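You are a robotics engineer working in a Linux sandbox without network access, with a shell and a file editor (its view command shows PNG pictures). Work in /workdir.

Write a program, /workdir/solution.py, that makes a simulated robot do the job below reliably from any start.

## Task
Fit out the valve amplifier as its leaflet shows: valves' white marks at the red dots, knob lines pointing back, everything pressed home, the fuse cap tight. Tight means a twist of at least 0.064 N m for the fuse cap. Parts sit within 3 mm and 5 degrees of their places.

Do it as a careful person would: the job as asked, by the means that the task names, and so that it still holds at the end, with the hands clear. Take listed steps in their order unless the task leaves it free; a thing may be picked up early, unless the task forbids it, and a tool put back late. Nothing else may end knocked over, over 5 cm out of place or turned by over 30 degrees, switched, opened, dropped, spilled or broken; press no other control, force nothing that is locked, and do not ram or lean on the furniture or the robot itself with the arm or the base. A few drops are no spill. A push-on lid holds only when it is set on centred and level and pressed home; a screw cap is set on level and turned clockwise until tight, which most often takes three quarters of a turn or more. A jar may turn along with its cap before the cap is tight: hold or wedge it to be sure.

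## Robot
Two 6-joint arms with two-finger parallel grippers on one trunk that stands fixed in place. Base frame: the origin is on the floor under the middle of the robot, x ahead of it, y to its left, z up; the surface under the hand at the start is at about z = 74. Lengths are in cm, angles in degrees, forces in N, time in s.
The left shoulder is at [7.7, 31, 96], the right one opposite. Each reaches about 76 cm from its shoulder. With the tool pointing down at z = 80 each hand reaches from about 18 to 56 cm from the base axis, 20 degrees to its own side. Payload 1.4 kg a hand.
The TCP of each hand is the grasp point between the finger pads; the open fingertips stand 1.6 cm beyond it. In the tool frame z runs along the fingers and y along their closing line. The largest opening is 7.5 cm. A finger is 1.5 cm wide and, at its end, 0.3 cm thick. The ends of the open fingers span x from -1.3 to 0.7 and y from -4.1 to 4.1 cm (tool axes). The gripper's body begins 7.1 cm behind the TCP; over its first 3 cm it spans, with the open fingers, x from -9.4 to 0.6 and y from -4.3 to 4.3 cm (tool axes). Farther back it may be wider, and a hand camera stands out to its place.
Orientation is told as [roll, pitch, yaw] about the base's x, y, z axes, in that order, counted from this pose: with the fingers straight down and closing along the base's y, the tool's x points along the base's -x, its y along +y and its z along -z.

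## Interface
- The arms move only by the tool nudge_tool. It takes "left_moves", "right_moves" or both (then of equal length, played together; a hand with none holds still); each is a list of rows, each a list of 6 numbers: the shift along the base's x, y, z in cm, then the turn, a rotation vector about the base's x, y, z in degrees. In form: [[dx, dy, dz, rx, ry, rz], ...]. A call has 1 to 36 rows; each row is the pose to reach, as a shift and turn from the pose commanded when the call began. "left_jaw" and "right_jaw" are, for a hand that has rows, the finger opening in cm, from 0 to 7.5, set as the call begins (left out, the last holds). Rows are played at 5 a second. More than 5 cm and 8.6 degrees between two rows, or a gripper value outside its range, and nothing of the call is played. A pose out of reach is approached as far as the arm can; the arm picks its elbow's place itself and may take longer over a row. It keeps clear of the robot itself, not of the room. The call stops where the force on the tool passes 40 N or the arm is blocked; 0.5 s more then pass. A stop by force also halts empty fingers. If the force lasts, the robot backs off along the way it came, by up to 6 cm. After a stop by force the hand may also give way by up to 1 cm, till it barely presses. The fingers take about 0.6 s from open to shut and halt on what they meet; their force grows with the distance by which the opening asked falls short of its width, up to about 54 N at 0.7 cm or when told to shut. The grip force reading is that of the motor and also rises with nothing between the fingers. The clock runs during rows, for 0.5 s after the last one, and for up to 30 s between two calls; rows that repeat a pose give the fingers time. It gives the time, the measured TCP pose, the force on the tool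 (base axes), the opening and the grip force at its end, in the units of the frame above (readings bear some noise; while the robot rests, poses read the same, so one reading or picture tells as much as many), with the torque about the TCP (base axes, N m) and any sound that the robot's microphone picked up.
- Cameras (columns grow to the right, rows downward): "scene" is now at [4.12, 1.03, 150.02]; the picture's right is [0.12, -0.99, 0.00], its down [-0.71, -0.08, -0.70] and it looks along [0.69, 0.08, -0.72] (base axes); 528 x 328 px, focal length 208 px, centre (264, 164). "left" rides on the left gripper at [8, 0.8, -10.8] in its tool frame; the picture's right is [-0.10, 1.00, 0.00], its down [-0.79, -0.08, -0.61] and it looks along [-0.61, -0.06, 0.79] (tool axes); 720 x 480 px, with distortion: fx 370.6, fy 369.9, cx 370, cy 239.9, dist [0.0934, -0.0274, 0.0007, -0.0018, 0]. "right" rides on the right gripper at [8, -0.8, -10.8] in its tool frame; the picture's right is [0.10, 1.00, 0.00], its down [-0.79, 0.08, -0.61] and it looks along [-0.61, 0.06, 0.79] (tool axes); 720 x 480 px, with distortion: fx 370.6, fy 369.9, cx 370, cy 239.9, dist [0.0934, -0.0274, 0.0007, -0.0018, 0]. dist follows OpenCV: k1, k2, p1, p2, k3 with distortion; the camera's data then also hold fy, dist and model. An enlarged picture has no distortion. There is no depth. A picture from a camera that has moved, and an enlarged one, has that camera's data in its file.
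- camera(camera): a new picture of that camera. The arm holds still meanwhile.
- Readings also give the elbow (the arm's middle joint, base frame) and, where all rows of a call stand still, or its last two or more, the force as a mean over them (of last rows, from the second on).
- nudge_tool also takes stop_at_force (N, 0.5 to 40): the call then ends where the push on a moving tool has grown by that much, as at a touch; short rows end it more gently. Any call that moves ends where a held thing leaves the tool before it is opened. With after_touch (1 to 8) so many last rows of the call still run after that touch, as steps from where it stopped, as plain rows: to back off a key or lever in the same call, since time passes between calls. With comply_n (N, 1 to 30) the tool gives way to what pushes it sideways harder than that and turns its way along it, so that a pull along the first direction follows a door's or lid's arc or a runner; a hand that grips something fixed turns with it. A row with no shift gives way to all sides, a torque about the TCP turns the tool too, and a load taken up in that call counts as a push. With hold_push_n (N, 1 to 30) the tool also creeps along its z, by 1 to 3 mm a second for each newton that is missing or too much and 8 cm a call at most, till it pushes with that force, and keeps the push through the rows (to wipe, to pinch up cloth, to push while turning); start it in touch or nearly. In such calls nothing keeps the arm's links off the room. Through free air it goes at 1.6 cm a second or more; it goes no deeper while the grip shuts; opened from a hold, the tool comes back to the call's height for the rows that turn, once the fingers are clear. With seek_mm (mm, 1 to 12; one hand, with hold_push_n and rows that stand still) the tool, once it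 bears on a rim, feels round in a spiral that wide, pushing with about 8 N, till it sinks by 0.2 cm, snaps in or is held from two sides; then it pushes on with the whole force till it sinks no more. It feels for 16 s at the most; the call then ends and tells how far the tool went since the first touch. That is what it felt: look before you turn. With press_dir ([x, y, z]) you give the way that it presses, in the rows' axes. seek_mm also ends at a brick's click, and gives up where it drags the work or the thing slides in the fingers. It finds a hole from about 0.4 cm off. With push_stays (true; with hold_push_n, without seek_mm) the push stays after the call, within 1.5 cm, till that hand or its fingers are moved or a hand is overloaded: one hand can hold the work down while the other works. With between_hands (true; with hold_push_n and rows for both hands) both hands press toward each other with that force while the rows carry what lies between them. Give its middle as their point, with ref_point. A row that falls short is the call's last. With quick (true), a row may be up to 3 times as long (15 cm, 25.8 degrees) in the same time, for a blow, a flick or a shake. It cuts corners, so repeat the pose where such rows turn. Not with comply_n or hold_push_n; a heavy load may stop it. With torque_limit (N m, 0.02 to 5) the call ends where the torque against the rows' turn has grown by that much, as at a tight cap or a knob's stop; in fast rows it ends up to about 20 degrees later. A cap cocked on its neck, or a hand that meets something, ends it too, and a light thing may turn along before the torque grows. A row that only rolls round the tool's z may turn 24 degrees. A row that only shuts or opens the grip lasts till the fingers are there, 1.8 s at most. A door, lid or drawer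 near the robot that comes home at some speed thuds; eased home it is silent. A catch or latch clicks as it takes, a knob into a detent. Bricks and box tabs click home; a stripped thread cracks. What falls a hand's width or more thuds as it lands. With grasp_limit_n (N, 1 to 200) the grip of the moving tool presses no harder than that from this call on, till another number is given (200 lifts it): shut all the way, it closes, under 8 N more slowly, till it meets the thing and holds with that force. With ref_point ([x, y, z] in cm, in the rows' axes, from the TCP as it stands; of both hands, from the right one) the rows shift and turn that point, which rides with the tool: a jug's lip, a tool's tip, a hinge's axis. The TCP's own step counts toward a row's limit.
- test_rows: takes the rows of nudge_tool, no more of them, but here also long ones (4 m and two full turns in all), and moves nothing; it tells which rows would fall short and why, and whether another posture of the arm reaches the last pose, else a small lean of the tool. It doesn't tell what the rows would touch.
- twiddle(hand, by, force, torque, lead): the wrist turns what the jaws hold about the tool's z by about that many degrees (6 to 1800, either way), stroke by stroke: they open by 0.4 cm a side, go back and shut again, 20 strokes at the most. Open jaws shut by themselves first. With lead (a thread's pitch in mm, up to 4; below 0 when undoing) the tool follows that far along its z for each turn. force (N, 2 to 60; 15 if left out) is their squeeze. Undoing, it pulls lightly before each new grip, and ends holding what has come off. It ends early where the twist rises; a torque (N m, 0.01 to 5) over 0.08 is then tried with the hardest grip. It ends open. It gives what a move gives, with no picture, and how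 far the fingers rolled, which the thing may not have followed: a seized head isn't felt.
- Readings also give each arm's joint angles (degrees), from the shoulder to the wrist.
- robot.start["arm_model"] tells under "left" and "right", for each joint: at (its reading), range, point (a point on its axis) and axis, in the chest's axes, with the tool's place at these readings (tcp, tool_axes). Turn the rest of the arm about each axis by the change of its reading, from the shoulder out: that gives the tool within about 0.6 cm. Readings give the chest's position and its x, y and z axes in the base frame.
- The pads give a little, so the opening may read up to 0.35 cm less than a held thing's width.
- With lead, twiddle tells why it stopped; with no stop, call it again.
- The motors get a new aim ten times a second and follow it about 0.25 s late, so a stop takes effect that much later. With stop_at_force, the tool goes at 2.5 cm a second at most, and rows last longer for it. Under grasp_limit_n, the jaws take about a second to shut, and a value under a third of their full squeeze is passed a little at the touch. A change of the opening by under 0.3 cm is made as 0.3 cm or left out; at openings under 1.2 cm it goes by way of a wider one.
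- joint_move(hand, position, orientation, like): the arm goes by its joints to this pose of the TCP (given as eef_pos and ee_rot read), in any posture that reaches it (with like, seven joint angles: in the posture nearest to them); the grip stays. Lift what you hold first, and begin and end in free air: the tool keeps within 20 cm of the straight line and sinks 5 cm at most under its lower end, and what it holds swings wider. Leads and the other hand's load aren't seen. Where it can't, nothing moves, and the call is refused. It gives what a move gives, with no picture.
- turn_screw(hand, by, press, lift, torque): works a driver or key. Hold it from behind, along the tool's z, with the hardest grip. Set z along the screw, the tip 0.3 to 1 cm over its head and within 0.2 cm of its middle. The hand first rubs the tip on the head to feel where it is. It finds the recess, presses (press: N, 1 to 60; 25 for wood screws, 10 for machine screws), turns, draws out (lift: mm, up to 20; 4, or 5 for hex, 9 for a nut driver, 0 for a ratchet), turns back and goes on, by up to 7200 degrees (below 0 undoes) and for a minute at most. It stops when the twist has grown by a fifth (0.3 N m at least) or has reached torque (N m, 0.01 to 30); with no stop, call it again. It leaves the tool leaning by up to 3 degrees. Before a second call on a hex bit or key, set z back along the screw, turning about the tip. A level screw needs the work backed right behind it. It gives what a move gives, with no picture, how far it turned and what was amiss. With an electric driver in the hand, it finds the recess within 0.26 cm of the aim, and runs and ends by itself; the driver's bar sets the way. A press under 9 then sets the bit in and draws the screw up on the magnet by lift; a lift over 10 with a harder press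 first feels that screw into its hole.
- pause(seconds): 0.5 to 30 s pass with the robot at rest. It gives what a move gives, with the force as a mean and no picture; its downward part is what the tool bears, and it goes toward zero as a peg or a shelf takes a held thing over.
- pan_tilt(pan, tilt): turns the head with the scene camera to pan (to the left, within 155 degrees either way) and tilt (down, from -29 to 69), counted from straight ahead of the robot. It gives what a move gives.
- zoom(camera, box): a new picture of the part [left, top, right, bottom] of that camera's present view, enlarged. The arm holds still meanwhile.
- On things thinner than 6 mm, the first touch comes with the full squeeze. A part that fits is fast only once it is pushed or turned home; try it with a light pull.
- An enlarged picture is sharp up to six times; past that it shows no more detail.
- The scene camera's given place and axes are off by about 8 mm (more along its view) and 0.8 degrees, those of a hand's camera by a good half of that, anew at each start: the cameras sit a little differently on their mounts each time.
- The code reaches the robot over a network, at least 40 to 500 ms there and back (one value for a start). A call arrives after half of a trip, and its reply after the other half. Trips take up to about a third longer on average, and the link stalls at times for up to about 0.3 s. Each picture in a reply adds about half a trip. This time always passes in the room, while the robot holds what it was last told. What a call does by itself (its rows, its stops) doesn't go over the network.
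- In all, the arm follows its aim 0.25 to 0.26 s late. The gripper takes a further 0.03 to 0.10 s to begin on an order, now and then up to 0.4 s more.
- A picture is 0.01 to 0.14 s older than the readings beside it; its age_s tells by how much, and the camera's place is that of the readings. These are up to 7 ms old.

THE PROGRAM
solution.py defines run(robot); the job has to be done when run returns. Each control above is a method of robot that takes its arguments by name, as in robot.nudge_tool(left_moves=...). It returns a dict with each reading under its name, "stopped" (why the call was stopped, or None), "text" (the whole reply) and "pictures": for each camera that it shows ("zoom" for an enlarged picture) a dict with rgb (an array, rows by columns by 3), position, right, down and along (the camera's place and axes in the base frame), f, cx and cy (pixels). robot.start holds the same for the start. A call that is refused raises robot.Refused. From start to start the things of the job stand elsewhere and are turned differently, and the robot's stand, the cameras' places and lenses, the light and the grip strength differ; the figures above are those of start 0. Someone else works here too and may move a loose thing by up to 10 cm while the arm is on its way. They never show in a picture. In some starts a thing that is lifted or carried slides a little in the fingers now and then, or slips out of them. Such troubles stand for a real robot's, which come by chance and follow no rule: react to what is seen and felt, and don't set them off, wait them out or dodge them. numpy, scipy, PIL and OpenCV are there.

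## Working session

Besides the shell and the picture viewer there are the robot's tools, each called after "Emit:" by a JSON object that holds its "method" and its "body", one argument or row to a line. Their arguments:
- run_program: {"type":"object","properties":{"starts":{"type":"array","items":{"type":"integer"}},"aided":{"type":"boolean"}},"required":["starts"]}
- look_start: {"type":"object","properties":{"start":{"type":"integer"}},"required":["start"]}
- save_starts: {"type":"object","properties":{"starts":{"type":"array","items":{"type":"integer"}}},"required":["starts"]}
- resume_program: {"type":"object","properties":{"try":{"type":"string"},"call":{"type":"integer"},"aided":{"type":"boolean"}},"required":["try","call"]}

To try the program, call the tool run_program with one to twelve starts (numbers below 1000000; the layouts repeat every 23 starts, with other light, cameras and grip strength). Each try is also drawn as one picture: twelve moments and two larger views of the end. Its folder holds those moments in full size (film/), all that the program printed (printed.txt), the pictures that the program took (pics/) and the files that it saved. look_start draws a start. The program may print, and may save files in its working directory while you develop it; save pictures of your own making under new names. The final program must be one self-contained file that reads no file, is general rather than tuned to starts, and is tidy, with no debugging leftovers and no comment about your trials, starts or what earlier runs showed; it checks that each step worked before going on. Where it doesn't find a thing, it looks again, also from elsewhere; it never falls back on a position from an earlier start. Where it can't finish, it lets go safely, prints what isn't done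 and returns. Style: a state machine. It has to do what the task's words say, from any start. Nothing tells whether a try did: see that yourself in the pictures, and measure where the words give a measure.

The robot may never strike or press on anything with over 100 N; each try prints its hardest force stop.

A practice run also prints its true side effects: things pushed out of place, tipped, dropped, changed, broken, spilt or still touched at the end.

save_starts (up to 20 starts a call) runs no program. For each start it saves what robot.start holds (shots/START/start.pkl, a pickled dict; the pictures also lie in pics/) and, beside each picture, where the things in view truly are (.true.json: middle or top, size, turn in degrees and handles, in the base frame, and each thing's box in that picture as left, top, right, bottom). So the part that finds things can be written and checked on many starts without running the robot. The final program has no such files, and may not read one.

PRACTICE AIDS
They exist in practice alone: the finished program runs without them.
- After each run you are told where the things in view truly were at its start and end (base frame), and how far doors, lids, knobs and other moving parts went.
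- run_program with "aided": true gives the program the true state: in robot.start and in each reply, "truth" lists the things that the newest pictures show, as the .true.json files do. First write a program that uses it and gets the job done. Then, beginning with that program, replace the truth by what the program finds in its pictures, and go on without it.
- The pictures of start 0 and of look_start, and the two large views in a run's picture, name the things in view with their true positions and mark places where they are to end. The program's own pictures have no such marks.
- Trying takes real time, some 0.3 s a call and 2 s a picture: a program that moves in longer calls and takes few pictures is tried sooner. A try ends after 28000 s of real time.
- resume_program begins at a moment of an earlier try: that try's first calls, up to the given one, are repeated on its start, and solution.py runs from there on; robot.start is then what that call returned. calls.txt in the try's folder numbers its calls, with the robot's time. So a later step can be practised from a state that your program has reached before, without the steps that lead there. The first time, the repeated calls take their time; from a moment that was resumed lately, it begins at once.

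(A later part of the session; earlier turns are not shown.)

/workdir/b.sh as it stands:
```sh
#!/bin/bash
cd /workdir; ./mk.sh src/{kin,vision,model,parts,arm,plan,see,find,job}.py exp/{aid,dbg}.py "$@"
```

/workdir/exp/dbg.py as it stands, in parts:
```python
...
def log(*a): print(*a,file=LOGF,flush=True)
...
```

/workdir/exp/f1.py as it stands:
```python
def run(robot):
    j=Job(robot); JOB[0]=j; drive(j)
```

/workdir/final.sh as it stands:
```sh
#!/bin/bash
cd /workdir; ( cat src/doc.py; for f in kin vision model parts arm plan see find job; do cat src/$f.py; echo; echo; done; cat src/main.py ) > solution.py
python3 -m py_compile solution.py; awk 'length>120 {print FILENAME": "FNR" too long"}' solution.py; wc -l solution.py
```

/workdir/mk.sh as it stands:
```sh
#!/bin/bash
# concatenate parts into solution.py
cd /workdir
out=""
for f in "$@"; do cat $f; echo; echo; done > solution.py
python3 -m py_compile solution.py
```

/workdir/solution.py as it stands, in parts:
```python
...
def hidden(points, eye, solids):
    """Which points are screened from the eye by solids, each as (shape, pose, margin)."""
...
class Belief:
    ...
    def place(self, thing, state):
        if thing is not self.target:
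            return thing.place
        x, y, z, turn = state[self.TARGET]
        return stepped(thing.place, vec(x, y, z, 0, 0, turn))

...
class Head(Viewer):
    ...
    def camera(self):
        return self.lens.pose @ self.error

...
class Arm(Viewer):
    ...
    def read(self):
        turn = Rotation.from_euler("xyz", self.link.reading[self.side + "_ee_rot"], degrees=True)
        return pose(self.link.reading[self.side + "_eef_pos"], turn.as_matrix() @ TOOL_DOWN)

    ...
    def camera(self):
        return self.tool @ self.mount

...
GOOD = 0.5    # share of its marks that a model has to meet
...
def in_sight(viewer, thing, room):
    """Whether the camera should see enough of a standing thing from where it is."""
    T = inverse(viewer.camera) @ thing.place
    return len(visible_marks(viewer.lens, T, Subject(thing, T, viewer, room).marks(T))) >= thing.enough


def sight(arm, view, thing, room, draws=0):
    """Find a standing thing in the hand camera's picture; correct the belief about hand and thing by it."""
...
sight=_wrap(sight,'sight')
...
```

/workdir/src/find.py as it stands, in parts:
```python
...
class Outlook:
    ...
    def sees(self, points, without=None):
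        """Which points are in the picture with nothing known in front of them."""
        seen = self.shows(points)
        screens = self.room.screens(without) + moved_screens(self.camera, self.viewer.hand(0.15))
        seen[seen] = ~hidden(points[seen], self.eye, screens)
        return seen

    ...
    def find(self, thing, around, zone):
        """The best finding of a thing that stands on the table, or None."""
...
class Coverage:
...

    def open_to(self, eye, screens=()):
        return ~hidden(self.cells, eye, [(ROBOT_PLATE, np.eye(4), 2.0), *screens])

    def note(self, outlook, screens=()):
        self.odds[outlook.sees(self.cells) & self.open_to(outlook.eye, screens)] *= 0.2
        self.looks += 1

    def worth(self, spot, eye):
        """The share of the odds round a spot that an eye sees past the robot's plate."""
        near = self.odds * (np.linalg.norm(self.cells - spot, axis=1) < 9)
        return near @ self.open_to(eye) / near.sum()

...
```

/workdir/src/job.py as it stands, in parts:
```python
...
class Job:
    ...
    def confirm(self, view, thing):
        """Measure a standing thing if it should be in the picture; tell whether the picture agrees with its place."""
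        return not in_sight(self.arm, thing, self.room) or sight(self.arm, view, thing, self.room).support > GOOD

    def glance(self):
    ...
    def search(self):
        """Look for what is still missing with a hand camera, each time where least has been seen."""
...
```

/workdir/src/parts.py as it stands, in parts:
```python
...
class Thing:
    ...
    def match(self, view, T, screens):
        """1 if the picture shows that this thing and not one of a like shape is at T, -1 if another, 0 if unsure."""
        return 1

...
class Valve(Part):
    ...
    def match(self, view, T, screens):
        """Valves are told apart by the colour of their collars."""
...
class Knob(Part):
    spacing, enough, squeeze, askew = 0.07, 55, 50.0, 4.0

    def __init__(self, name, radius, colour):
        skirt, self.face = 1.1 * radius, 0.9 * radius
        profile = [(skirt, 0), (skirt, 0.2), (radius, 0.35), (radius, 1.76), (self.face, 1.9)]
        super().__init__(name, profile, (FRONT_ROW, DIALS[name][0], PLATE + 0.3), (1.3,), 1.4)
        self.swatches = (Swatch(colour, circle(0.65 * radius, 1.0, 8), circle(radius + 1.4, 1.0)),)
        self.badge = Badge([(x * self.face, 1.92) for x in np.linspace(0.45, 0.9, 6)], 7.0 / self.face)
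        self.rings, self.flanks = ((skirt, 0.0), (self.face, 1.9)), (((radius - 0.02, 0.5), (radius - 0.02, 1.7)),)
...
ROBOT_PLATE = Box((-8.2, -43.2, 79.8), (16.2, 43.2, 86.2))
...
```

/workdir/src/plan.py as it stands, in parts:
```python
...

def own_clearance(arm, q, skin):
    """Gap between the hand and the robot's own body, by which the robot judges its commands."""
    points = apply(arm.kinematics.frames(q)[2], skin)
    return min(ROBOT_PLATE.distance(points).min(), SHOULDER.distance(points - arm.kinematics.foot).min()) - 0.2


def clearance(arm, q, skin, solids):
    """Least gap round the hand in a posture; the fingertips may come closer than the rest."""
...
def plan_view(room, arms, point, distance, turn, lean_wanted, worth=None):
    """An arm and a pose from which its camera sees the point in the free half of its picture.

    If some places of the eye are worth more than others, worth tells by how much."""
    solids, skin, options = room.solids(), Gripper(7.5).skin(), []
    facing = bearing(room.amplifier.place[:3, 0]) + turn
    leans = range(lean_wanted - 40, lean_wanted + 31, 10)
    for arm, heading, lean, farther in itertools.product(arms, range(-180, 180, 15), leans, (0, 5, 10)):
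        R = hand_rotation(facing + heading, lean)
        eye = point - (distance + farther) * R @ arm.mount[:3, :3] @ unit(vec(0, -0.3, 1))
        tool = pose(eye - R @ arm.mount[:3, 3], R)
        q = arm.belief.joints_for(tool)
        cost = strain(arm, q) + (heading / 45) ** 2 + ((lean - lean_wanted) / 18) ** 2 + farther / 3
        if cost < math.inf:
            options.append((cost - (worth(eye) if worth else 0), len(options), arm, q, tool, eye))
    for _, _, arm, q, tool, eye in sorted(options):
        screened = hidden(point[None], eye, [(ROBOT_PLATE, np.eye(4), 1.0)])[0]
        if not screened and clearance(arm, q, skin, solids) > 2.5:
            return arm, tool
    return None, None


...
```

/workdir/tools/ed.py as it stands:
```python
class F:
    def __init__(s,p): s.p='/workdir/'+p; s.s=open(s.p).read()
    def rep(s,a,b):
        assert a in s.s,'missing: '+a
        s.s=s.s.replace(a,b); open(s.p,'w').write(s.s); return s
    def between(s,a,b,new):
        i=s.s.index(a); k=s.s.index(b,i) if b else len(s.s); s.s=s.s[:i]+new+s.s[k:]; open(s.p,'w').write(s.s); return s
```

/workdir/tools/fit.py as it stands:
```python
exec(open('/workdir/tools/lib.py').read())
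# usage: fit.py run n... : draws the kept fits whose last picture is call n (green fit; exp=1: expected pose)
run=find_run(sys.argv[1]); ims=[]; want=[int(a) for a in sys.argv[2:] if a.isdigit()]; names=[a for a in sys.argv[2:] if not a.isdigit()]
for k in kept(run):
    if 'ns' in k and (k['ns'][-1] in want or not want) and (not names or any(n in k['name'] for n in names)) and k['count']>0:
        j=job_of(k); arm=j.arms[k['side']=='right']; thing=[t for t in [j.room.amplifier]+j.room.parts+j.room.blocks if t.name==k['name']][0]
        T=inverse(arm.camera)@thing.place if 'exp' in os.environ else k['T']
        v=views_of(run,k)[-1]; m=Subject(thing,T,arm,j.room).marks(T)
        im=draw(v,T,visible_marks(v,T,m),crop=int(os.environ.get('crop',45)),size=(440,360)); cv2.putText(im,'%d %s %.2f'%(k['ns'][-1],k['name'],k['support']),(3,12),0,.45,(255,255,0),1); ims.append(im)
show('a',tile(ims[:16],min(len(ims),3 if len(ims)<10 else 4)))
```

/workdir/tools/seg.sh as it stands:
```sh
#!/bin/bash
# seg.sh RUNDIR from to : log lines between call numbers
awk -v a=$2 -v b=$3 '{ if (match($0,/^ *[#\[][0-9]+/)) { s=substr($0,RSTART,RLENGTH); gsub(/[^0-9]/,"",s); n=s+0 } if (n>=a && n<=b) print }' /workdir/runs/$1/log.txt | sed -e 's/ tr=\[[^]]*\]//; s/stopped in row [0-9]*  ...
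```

```bash
cd /workdir && W=190 tools/seg.sh 055_start159 527 570 | grep -v nudge | grep -v joint0 | head -40; python3 tools/fit.py 055:159 484 486 2>&1 | tail -5
```

```text
 #527 sight small knob 0.43/206 dtool=[-0. -0. 0. -0. 0. 0.] at=[ 11.58 -48.22 74.01] -41 d=[0. 0. 0. 0.] T(12.2, -47.3, 74.9)/-41/0 0.2s
TROUBLE reach small knob Trouble('it is not where it was')
[527] recover small knob 
[531] survey small knob 
 #533 pan_t0 p=[ 10.29 -54.61 98.77] Fz=-1 Mz=-0.03 o=3.5/0.0 T(12.2, -47.3, 74.9)/-41/0 
 #535 outlook scene eye=[ 1.04 -5.78 148.74]
 #536 measure amplifier guess=[ 39.28 -37.56] -> [ 39.18 -37.47] -45 s=0.92/613 like=0.76 m=1 0.1s
[536] search small knob 
 #540 sight amplifier 0.82/277 dtool=[-0.02 -0.05 0.07 -0.19 0.05 -0.24] 0.1s
 #540 outlook right eye=[ 7.19 -48.32 103.06]
 #541 measure small knob guess=[ 11.41 -48.12] -> [ 11.9 -48.16] -41* s=0.88/209 like=0.88 m=1 0.2s
[541] search small knob 
[541] choose small knob 
[543] approach small knob ('right', -7.5, -37, -37, 2.3, array([ 35.08, -10.68]))
 #545 sight small knob 0.80/205 dtool=[ 0.02 0.1 -0.07 0.24 -0.08 -0.02] at=[ 11.6 -48.2 74.01] -41 d=[-0.31 -0.05 0.01 0.17] T(12.2, -47.3, 74.9)/-41/0 0.2s
[545] reach small knob 
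 #547 sight small knob 0.65/207 dtool=[ 0. 0.02 0. 0.04 -0.02 0. ] at=[ 11.58 -48.19 74.01] -41 d=[-0.02 0.01 -0. -0.17] T(12.2, -47.3, 74.9)/-41/0 0.2s
[550] grasp small knob 
[551] lift small knob 
[552] set_aside small knob 
 #555 held small knob 0.99/0 dheld=[ 0.01 -0.03 -0.15 -0.41 0.31 -0.41] off=[-16.01 9.96 -2.05 -0.31 -0.75 64.66]
[564] survey small knob 
 #566 pan_t0 p=[ 10.2 -55.04 99.1 ] Fz=0 Mz=-0.05 o=2.95/0.2 T(35.5, -10.1, 74.9)/21/0 
 #568 outlook scene eye=[ 1.04 -5.78 148.74]
 #569 measure amplifier guess=[ 39.28 -37.56] -> [ 39.19 -37.47] -45 s=0.92/613 like=0.76 m=1 0.1s
[569] search small knob 
[569] choose small knob 
```

```bash
cd /workdir && cat tools/fit.py; ls -la view/a.png; python3 tools/fit.py 055:159 484 486 547 exp=1 2>&1 | tail -5
```

```text
exec(open('/workdir/tools/lib.py').read())
# usage: fit.py run n... : draws the kept fits whose last picture is call n (green fit; exp=1: expected pose)
run=find_run(sys.argv[1]); ims=[]; want=[int(a) for a in sys.argv[2:] if a.isdigit()]; names=[a for a in sys.argv[2:] if not a.isdigit()]
for k in kept(run):
    if 'ns' in k and (k['ns'][-1] in want or not want) and (not names or any(n in k['name'] for n in names)) and k['count']>0:
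        j=job_of(k); arm=j.arms[k['side']=='right']; thing=[t for t in [j.room.amplifier]+j.room.parts+j.room.blocks if t.name==k['name']][0]
        T=inverse(arm.camera)@thing.place if 'exp' in os.environ else k['T']
        v=views_of(run,k)[-1]; m=Subject(thing,T,arm,j.room).marks(T)
        im=draw(v,T,visible_marks(v,T,m),crop=int(os.environ.get('crop',45)),size=(440,360)); cv2.putText(im,'%d %s %.2f'%(k['ns'][-1],k['name'],k['support']),(3,12),0,.45,(255,255,0),1); ims.append(im)
show('a',tile(ims[:16],min(len(ims),3 if len(ims)<10 else 4)))
-rw-r--r-- 1 agent agent 265664 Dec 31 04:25 view/a.png
  File "/workdir/tools/fit.py", line 10, in <module>
    show('a',tile(ims[:16],min(len(ims),3 if len(ims)<10 else 4)))
             ~~~~^^^^^^^^^^^^^^^^^^^^^^^^^^^^^^^^^^^^^^^^^^^^^^^^
  File "<string>", line 15, in tile
ValueError: max() iterable argument is empty
```

View /workdir/view/a.png

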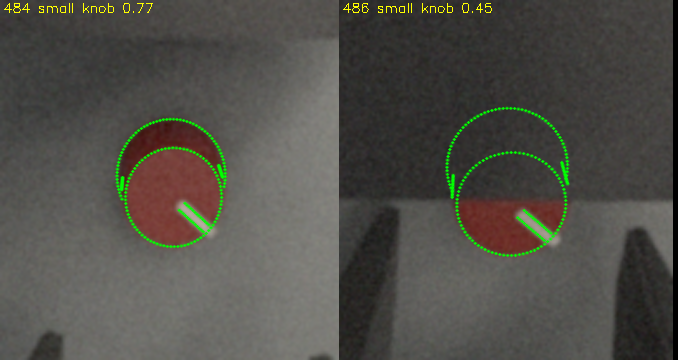

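```bash
cd /workdir && cat > /tmp/e.py <<'EOF'
exec(open('/workdir/tools/ed.py').read())
F('src/plan.py').rep('''def own_clearance(arm, q, skin):''','''def behind_plate(points, eye, margin):
    """Which points the robot's own plate may hide from the eye, if it lies up to the margin off its believed place."""
    return hidden(np.atleast_2d(points), eye, [(ROBOT_PLATE, np.eye(4), margin)])


def own_clearance(arm, q, skin):''')
F('src/plan.py').rep('''        screened = hidden(point[None], eye, [(ROBOT_PLATE, np.eye(4), 1.0)])[0]
        if not screened and clearance(arm, q, skin, solids) > 2.5:''','''        if not behind_plate(point, eye, 1.0).any() and clearance(arm, q, skin, solids) > 2.5:''')
F('src/find.py').rep('''    def open_to(self, eye, screens=()):
        return ~hidden(self.cells, eye, [(ROBOT_PLATE, np.eye(4), 2.0), *screens])

    def note(self, outlook, screens=()):
        self.odds[outlook.sees(self.cells) & self.open_to(outlook.eye, screens)] *= 0.2''','''    def note(self, outlook, screens=()):
        screened = behind_plate(self.cells, outlook.eye, 2.0) | hidden(self.cells, outlook.eye, screens)
        self.odds[outlook.sees(self.cells) & ~screened] *= 0.2''')
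F('src/find.py').rep('''near @ self.open_to(eye) / near.sum()''','''near @ ~behind_plate(self.cells, eye, 2.0) / near.sum()''')
F('src/job.py').rep('''        return not in_sight(self.arm, thing, self.room) or sight(self.arm, view, thing, self.room).support > GOOD
''','''        if not in_sight(self.arm, thing, self.room) or sight(self.arm, view, thing, self.room).support > GOOD:
            return True
        return thing is not self.room.amplifier and behind_plate(thing.place[:3, 3], self.arm.camera[:3, 3], 1.5).any()
''')
F('src/parts.py').rep('0.07, 55, 50.0, 4.0','0.07, 55, 50.0, 3.7')
EOF
python3 /tmp/e.py; grep -n "open_to" src/*.py tools/*.py | head; ./final.sh; cp solution.py bak/final_056.py
```

```text
2397 solution.py
```

Emit:
{"method": "run_program", "body": {
  "starts": [160,161,162,171,172,179]
}}

```text
start 160: the program ran to its end; ended at 719 s after 541 calls; force stops 0; side effects: none; picture: runs/056_start160/film.png
truly, at the start (base frame, cm): glass fuse middle [43.0, 23.1, 76.0], turned -112.0 degrees; small driver valve middle [43.6, -23.1, 79.0], turned -50.0 degrees; black output valve middle [44.3, -15.9, 79.9], turned -65.0 degrees; black output valve middle [50.8, -23.8, 79.9], turned -135.0 degrees; red rectifier valve middle [51.4, -16.6, 79.6], turned -115.0 degrees; valve shield middle [66.4, 23.4, 78.8], turned -63.0 degrees; fuse cap middle [53.0, 17.9, 75.1], turned -94.0 degrees; large knob middle [36.0, 14.1, 74.9], turned -70.0 degrees; small knob middle [61.6, -29.0, 74.9], turned -155.0 degrees; black key middle [48.2, 34.0, 75.3], turned -89.0 degrees; white high c key middle [50.7, 44.4, 74.8], turned -91.0 degrees; white d key middle [50.7, 49.8, 74.8], turned -92.0 degrees; white f key middle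 [50.7, 39.0, 74.8], turned -91.0 degrees; white a key middle [50.7, 55.2, 74.8], turned -92.0 degrees; fuse block middle [43.0, 23.1, 74.8], turned -112.0 degrees; black key middle [60.0, 34.0, 75.3], turned -88.0 degrees
truly, at the end (base frame, cm): black output valve middle [53.8, -1.1, 84.9], turned -90.0 degrees; black output valve middle [53.8, 4.7, 84.9], turned -90.0 degrees; red rectifier valve middle [53.8, -6.9, 84.6], turned -90.0 degrees; valve shield middle [53.8, 10.8, 84.0], turned -71.0 degrees; fuse cap middle [48.0, -6.5, 81.6], turned -42.0 degrees; large knob middle [48.0, 2.0, 80.4], turned -90.0 degrees; small knob middle [48.0, 8.2, 80.4], turned -90.0 degrees; black key middle [48.2, 34.0, 75.3], turned -89.0 degrees; white f key middle [50.7, 39.0, 74.8], turned -91.0 degrees; white high c key middle [50.7, 44.4, 74.8], turned -91.0 degrees; white d key middle [50.7, 49.8, 74.8], turned -92.0 degrees; fuse block middle [42.9, 23.1, 74.8], turned -112.0 degrees; white a key middle [50.7, 55.2, 74.8], turned -92.0 degrees; valve block middle [47.4, -19.9, 75.0], turned -95.0 degrees; black key middle [60.0, 34.0, 75.3], turned -88.0 degrees
All parts are fitted.

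start 161: the program ran to its end; ended at 1010 s after 587 calls; force stops 0; side effects: none; picture: runs/056_start161/film.png
truly, at the start (base frame, cm): small driver valve middle [44.7, -25.1, 79.0], turned -37.0 degrees; black output valve middle [43.7, -18.0, 79.9], turned -52.0 degrees; black output valve middle [51.8, -24.2, 79.9], turned -122.0 degrees; red rectifier valve middle [50.8, -17.0, 79.6], turned -102.0 degrees; valve shield middle [62.6, 26.3, 78.8], turned -112.0 degrees; fuse cap middle [41.5, 24.3, 75.1], turned -111.0 degrees; large knob middle [36.9, 15.9, 74.9], turned -51.0 degrees; small knob middle [57.2, -35.2, 74.9], turned -96.0 degrees; black key middle [48.2, 34.0, 75.3], turned -89.0 degrees; white high c key middle [50.7, 44.4, 74.8], turned -91.0 degrees; white d key middle [50.7, 49.8, 74.8], turned -92.0 degrees; white f key middle [50.7, 39.0, 74.8], turned -91.0 degrees; white a key middle [50.7, 55.2, 74.8], turned -92.0 degrees; valve block middle [47.8, -21.1, 75.0], turned -82.0 degrees; black key middle [60.0, 34.0, 75.3], turned -88.0 degrees; fuse block middle [54.7, 24.8, 74.8], turned -90.0 degrees
truly, at the end (base frame, cm): black output valve middle [53.8, -1.1, 84.9], turned -90.0 degrees; black output valve middle [53.8, 4.7, 84.9], turned -90.0 degrees; red rectifier valve middle [53.8, -6.9, 84.6], turned -90.0 degrees; valve shield middle [53.8, 10.8, 84.0], turned -123.0 degrees; fuse cap middle [48.0, -6.5, 81.6], turned -113.0 degrees; large knob middle [48.0, 2.0, 80.4], turned -90.0 degrees; small knob middle [48.0, 8.2, 80.4], turned -90.0 degrees; black key middle [48.2, 34.0, 75.3], turned -89.0 degrees; white f key middle [50.7, 39.0, 74.8], turned -91.0 degrees; white high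 c key middle [50.7, 44.4, 74.8], turned -91.0 degrees; white d key middle [50.7, 49.8, 74.8], turned -92.0 degrees; white a key middle [50.7, 55.2, 74.8], turned -92.0 degrees; valve block middle [47.7, -21.1, 75.0], turned -82.0 degrees; fuse block middle [54.5, 24.8, 74.8], turned -90.0 degrees; black key middle [60.0, 34.0, 75.3], turned -88.0 degrees
All parts are fitted.

start 162: the program ran to its end; ended at 850 s after 560 calls; force stops 0; side effects: none; picture: runs/056_start162/film.png
truly, at the start (base frame, cm): glass fuse middle [51.3, 20.5, 76.0], turned -62.0 degrees; small driver valve middle [50.2, -24.6, 79.0], turned -49.0 degrees; black output valve middle [50.8, -17.4, 79.9], turned -64.0 degrees; black output valve middle [57.4, -25.1, 79.9], turned -134.0 degrees; red rectifier valve middle [57.9, -17.9, 79.6], turned -114.0 degrees; valve shield middle [61.9, 21.6, 78.8], turned -117.0 degrees; fuse cap middle [41.7, 20.7, 75.1], turned -99.0 degrees; large knob middle [39.9, 15.9, 74.9], turned -57.0 degrees; small knob middle [41.2, -31.3, 74.9], turned -162.0 degrees; white d key middle [50.7, 49.8, 74.8], turned -92.0 degrees; white high c key middle [50.7, 44.4, 74.8], turned -91.0 degrees; black key middle [48.2, 34.0, 75.3], turned -89.0 degrees; white f key middle [50.7, 39.0, 74.8], turned -91.0 degrees; white a key middle [50.7, 55.2, 74.8], turned -92.0 degrees; black key middle [60.0, 34.0, 75.3], turned -88.0 degrees; fuse block middle [51.3, 20.5, 74.8], turned -62.0 degrees
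truly, at the end (base frame, cm): black output valve middle [53.8, -1.1, 84.9], turned -90.0 degrees; black output valve middle [53.8, 4.7, 84.9], turned -90.0 degrees; red rectifier valve middle [53.8, -6.9, 84.6], turned -90.0 degrees; valve shield middle [53.8, 10.8, 84.0], turned -109.0 degrees; fuse cap middle [48.0, -6.5, 81.6], turned -114.0 degrees; large knob middle [48.0, 2.0, 80.4], turned -89.0 degrees; small knob middle [48.0, 8.2, 80.4], turned -90.0 degrees; black key middle [48.2, 34.0, 75.3], turned -89.0 degrees; white high c key middle [50.7, 44.4, 74.8], turned -91.0 degrees; white f key middle [50.7, 39.0, 74.8], turned -91.0 degrees; white d key middle [50.7, 49.8, 74.8], turned -92.0 degrees; white a key middle [50.7, 55.2, 74.8], turned -92.0 degrees; valve block middle [53.9, -21.2, 75.0], turned -94.0 degrees; fuse block middle [51.2, 20.4, 74.8], turned -62.0 degrees; black key middle [60.0, 34.0, 75.3], turned -88.0 degrees
All parts are fitted.

start 171: the program ran to its end; ended at 971 s after 680 calls; force stops 0; side effects: none; picture: runs/056_start171/film.png
truly, at the start (base frame, cm): glass fuse middle [28.0, 55.9, 76.0], turned -26.0 degrees; small driver valve middle [61.1, 22.0, 79.0], turned -11.0 degrees; black output valve middle [57.0, 28.0, 79.9], turned -26.0 degrees; black output valve middle [67.0, 26.0, 79.9], turned -96.0 degrees; red rectifier valve middle [63.0, 32.0, 79.6], turned -76.0 degrees; valve shield middle [34.0, 60.6, 78.8], turned -31.0 degrees; small knob middle [46.2, 9.8, 74.9], turned -61.0 degrees; valve amplifier middle [36.8, 39.6, 79.7], turned -45.0 degrees; fuse block middle [28.0, 55.9, 74.8], turned -26.0 degrees; valve block middle [62.0, 27.0, 75.0], turned -56.0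 degrees; white f key middle [8.3, 63.4, 74.8], turned -46.0 degrees; amplifier leaflet middle [62.6, 54.3, 87.3], turned -44.0 degrees
truly, at the end (base frame, cm): black output valve middle [38.9, 37.3, 84.9], turned -45.0 degrees; black output valve middle [34.7, 41.5, 84.9], turned -45.0 degrees; red rectifier valve middle [42.9, 33.1, 84.6], turned -45.0 degrees; valve shield middle [30.4, 45.7, 84.0], turned -45.0 degrees; fuse cap middle [38.5, 29.3, 81.6], turned -38.0 degrees; large knob middle [32.5, 35.4, 80.4], turned -48.0 degrees; small knob middle [28.1, 39.7, 80.4], turned -45.0 degrees; white f key middle [8.3, 63.4, 74.8], turned -46.0 degrees; white high c key middle [4.5, 67.2, 74.8], turned -46.0 degrees; white d key middle [0.7, 71.1, 74.8], turned -47.0 degrees; fuse block middle [28.0, 55.8, 74.8], turned -26.0 degrees; white a key middle [-3.2, 74.9, 74.8], turned -47.0 degrees; valve amplifier middle [36.8, 39.6, 79.7], turned -45.0 degrees
large knob: the left arm stopped in row 4 (left hand): the held thing left the tool; the commanded pose is now the measured one
All parts are fitted.

start 172: the program ran to its end; ended at 792 s after 592 calls; force stops 0; side effects: none; picture: runs/056_start172/film.png
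truly, at the start (base frame, cm): black output valve middle [19.8, -43.6, 79.9], turned -111.0 degrees; red rectifier valve middle [24.4, -49.2, 79.6], turned -161.0 degrees; valve shield middle [61.6, -30.3, 78.8], turned -126.0 degrees; fuse cap middle [51.9, -15.2, 75.1], turned -129.0 degrees; large knob middle [41.4, -13.2, 74.9], turned -59.0 degrees; small knob middle [28.4, -55.1, 74.9], turned 172.0 degrees; valve amplifier middle [39.6, -36.8, 79.7], turned -135.0 degrees; valve block middle [19.3, -48.7, 75.0], turned -141.0 degrees; amplifier leaflet middle [48.7, -63.6, 87.3], turned -136.0 degrees; fuse block middle [52.3, -23.9, 74.8], turned -112.0 degrees; black key middle [58.1, -10.0, 75.3], turned -134.0 degrees; white f key middle [63.4, -8.3, 74.8], turned -136.0 degrees
truly, at the end (base frame, cm): black output valve middle [37.3, -38.8, 84.9], turned -135.0 degrees; black output valve middle [41.4, -34.7, 84.9], turned -135.0 degrees; red rectifier valve middle [33.2, -42.9, 84.6], turned -135.0 degrees; valve shield middle [45.7, -30.4, 84.0], turned -137.0 degrees; fuse cap middle [29.3, -38.5, 81.6], turned 160.0 degrees; large knob middle [35.4, -32.5, 80.4], turned -135.0 degrees; small knob middle [39.7, -28.1, 80.4], turned -135.0 degrees; valve block middle [19.3, -48.6, 75.0], turned -141.0 degrees; valve amplifier middle [39.6, -36.8, 79.7], turned -135.0 degrees; amplifier leaflet middle [48.7, -63.6, 87.3], turned -136.0 degrees
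All parts are fitted.

start 179: the program ran to its end; ended at 858 s after 598 calls; force stops 0; side effects: none; picture: runs/056_start179/film.png
truly, at the start (base frame, cm): small driver valve middle [57.6, 20.0, 79.0], turned -29.0 degrees; black output valve middle [55.7, 26.9, 79.9], turned -44.0 degrees; black output valve middle [64.5, 22.0, 79.9], turned -114.0 degrees; red rectifier valve middle [62.6, 28.9, 79.6], turned -94.0 degrees; valve shield middle [38.0, 63.4, 78.8], turned -20.0 degrees; fuse cap middle [27.3, 52.6, 75.1], turned -44.0 degrees; large knob middle [19.8, 38.2, 74.9], turned 6.0 degrees; small knob middle [46.0, 13.2, 74.9], turned -64.0 degrees; valve amplifier middle [36.8, 39.6, 79.7], turned -45.0 degrees; fuse block middle [19.3, 57.1, 74.8], turned -77.0 degrees; valve block middle [60.1, 24.5, 75.0], turned -74.0 degrees
truly, at the end (base frame, cm): black output valve middle [38.8, 37.3, 84.9], turned -45.0 degrees; black output valve middle [34.7, 41.3, 84.9], turned -45.0 degrees; red rectifier valve middle [42.9, 33.1, 84.6], turned -45.0 degrees; valve shield middle [30.4, 45.7, 84.0], turned -28.0 degrees; fuse cap middle [38.5, 29.3, 81.6], turned -49.0 degrees; large knob middle [32.5, 35.3, 80.4], turned -45.0 degrees; small knob middle [28.1, 39.7, 80.4], turned -44.0 degrees; white f key middle [8.3, 63.4, 74.8], turned -46.0 degrees; fuse block middle [19.3, 57.0, 74.8], turned -77.0 degrees; white high c key middle [4.5, 67.2, 74.8], turned -46.0 degrees; black key middle [18.4, 66.5, 75.3], turned -43.0 degrees; white d key middle [0.7, 71.1, 74.8], turned -47.0 degrees; white a key middle [-3.2, 74.9, 74.8], turned -47.0 degrees; valve amplifier middle [36.8, 39.6, 79.7], turned -45.0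 degrees
fuse cap: it is not where it was
All parts are fitted.
```

View /workdir/runs/056_start171/film.png

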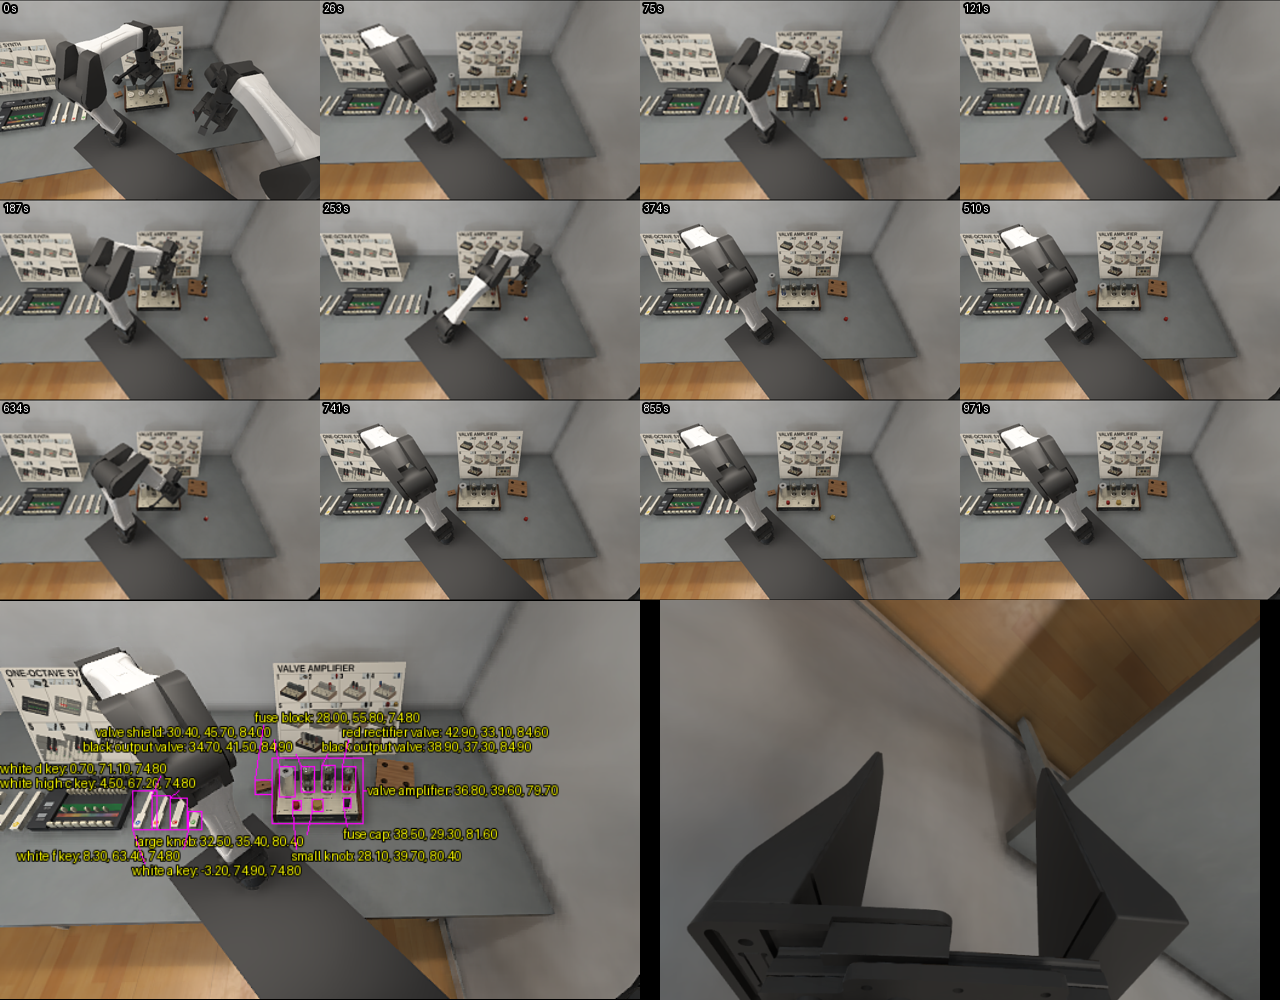

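```bash
cd /workdir; grep -h -o "heard: .*" runs/05*/log.txt | sort | uniq -c | sort -rn | head; df -h /workdir | tail -1; du -sh runs
```

```text
    328 heard: snap
/dev/vda        252G   11G   72G  13% /
8.5G	runs
```

```bash
cd /workdir && cat > tools/kpress.py <<'EOF'
import sys,re,glob,collections
R=collections.defaultdict(list)
for r in sys.argv[1:]:
  for d in sorted(glob.glob('/workdir/runs/%s*'%r)):
    try: L=open(d+'/log.txt').read().split('\n')
    except: continue
    n=int(re.search(r'start(\d+)',d)[1])%23; amp=45 if n in(10,13,18) else -45 if n in (11,14,21) else 0
    st=None;k=0;first=None
    for l in L:
        m=re.match(r'\[(\d+)\] (\w+) (.*?) t=',l)
        if m: st,part=m[2],m[3]; k=0; first=None; continue
        if st=='press':
            if ' sight amplifier' in l: k+=1
            t=re.search(r'T\([^)]*\)/(-?\d+)/(\d+)',l)
            if t and first is None: first=int(t[2])
            if 'snap' in l and t:
                rows=re.search(r'nudge(\d+)',l)
                R[part,k,'rock' if rows and rows[1]=='24' else 'push'].append((int(t[1])-amp) if 'knob' in part or 1 else 0)
for k in sorted(R): print(k,len(R[k]),sorted(collections.Counter(R[k]).items()) if k[0]!='shield' else '')
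EOF
python3 tools/kpress.py 044 045 049 050 051 052 053 054 055
```

```text
('driver', 0, 'push') 57 [(0, 57)]
('driver', 1, 'push') 5 [(0, 5)]
('driver', 1, 'rock') 1 [(0, 1)]
('driver', 2, 'push') 2 [(0, 2)]
('large knob', 0, 'push') 49 [(-3, 1), (-2, 7), (-1, 8), (0, 14), (1, 12), (2, 6), (3, 1)]
('large knob', 1, 'push') 8 [(-1, 2), (0, 4), (2, 1), (3, 1)]
('large knob', 1, 'rock') 3 [(0, 2), (3, 1)]
('large knob', 2, 'push') 1 [(0, 1)]
('large knob', 3, 'rock') 1 [(-4, 1)]
('output L', 0, 'push') 54 [(0, 54)]
('output L', 1, 'push') 3 [(0, 3)]
('output L', 1, 'rock') 9 [(0, 9)]
('output R', 0, 'push') 58 [(0, 58)]
('output R', 1, 'push') 7 [(0, 7)]
('output R', 1, 'rock') 1 [(0, 1)]
('rectifier', 0, 'push') 45 [(0, 45)]
('rectifier', 1, 'push') 17 [(0, 17)]
('rectifier', 1, 'rock') 4 [(0, 4)]
('shield', 0, 'push') 47 
('shield', 1, 'push') 13 
('shield', 1, 'rock') 1 
('shield', 2, 'push') 1 
('shield', 5, 'push') 1 
('small knob', 0, 'push') 48 [(-4, 1), (-3, 1), (-1, 3), (0, 31), (1, 12)]
('small knob', 1, 'push') 11 [(-3, 1), (-1, 1), (0, 8), (1, 1)]
('small knob', 1, 'rock') 2 [(-1, 1), (0, 1)]
('small knob', 2, 'push') 2 [(0, 1), (3, 1)]
```

```bash
cd /workdir && grep -l "left the tool" runs/*/log.txt | while read f; do echo $f; grep -B3 -m1 "left the tool" $f | sed -e 's/ tr=\[[^]]*\]//; s/; the commanded.*//; s/  */ /g' | cut -c1-200; done; grep -n "" runs/056_start171/calls.txt | sed -n '560,600p' | cut -c1-120 | grep -n -i -B3 -A1 "stop" | head
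```

```text
runs/024_start0/log.txt
 #557 nudge1 t=890 off=[-0.16 -0.02 1.4 -0.81 1.51 -0.08] Fz=-1 Mz=0.03 o=1.87/29.9 T(48.2, 8.2, 81.6)/2/12 
 #558 sight amplifier 0.92/146 dtool=[-0.01 -0.05 -0.09 -0.07 0.09 -0.09] off=[-0.18 -0.07 1.31 -0.88 1.59 -0.17] 0.1s
 #559 held small knob 0.99/92 dtool=[0. 0. 0. 0. 0. 0.] dheld=[-0.05 -0.02 -0.03 -2.4 9.23 0.32] off=[-0.23 -0.1 1.28 -3.26 10.83 0.11] 0.2s
 #560 nudge2 t=893 off=[-0.53 -0.73 2.04 -0.15 0.37 -1.11] Fz=-0 Mz=-0.02 o=0.0/6.5 T(53.2, 7.5, 80.1)/45/0 stopped in row 2 (right hand): the held thing left the tool
runs/045_start98/log.txt
 #531 nudge8 t=825 p=[35.35 17.32 75.76] Fz=0 Mz=0.03 o=2.79/47.0 T(36.0, 17.2, 75.0)/42/0 
[531] lift large knob t=825 cpu=83 
 #532 nudge4 t=826 off=[-12.45 14.94 -5.02 -0.58 0.72 40.96] Fz=-2 Mz=0.05 o=2.79/46.0 T(35.8, 16.8, 75.3)/41/1 
 #533 nudge5 t=829 off=[-12.48 15.24 -0.67 -0.26 0.51 40.96] Fz=-0 Mz=0.03 o=0.0/0.0 T(34.9, 16.4, 74.9)/43/0 stopped in row 5 (right hand): the held thing left the tool
runs/049_start110/log.txt
[482] grasp large knob t=717 cpu=79 
 #483 nudge8 t=720 p=[19.61 39.09 76.52] Fz=0 Mz=0.04 o=2.84/45.0 T(19.8, 38.2, 75.0)/96/0 
[483] lift large knob t=720 cpu=79 
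 #484 nudge14 t=722 off=[-7.16 9.54 -2.97 -0.4 0.07 51.09] Fz=-1 Mz=-0.05 o=0.0/25.8 T(21.0, 37.7, 74.9)/94/0 stopped in row 6 (left hand): the held thing left the tool
runs/050_start133/log.txt
[531] lift large knob t=720 cpu=86 
 #532 nudge15 t=723 off=[-7.46 7.88 0.86 -0.55 -0.03 50.74] Fz=-2 Mz=-0.04 o=2.83/44.7 T(21.7, 35.9, 81.3)/95/1 
[532] set_aside large knob t=723 cpu=86 
 #533 nudge17 t=725 off=[-6.07 1.57 2.17 -1.85 1.45 28.4 ] Fz=0 Mz=-0.02 o=0.0/4.1 T(24.7, 34.6, 74.9)/62/0 stopped in row 4 (left hand): the held thing left the tool
runs/051_start128/log.txt
[525] lift large knob t=845 cpu=99 
 #526 nudge14 t=849 off=[-0.61 18.18 1.5 0. -0.29 19.14] Fz=-0 Mz=-0.02 o=2.85/54.5 T(19.5, 47.5, 81.8)/64/0 
[526] set_aside large knob t=849 cpu=99 
 #527 nudge27 t=856 off=[ -8.07 -20.37 -1.96 -0.75 -0.69 -84.24] Fz=1 Mz=0.02 o=0.0/33.2 T(41.5, 15.6, 74.9)/-51/0 stopped in row 27 (left hand): the held thing left the tool
runs/053_start130/log.txt
 #255 nudge4 t=319 off=[12.86 14.01 -4.85 0.14 1.1 12.15] Fz=-3 Mz=0.05 o=3.92/32.0 T(66.5, 24.7, 79.0)/-3/1 
 #256 nudge5 t=321 off=[12.92 13.84 -0.72 0.12 0.61 11.96] Fz=-1 Mz=0.0 o=3.92/32.6 T(66.6, 24.7, 83.2)/-3/1 
[256] carry shield t=321 cpu=52 
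 #257 nudge9 t=323 off=[ 8.14 6.06 7.37 -0.1 -0.2 5.92] Fz=-1 Mz=-0.03 o=0.0/3.3 T(70.9, 13.8, 76.1)/-45/90 stopped in row 4 (left hand): the held thing left the tool
```

```bash
cd /workdir && ./b.sh exp/f1.py && rm -rf runs/0[0-3]*/pics && du -sh runs
```

```text
7.2G	runs
```

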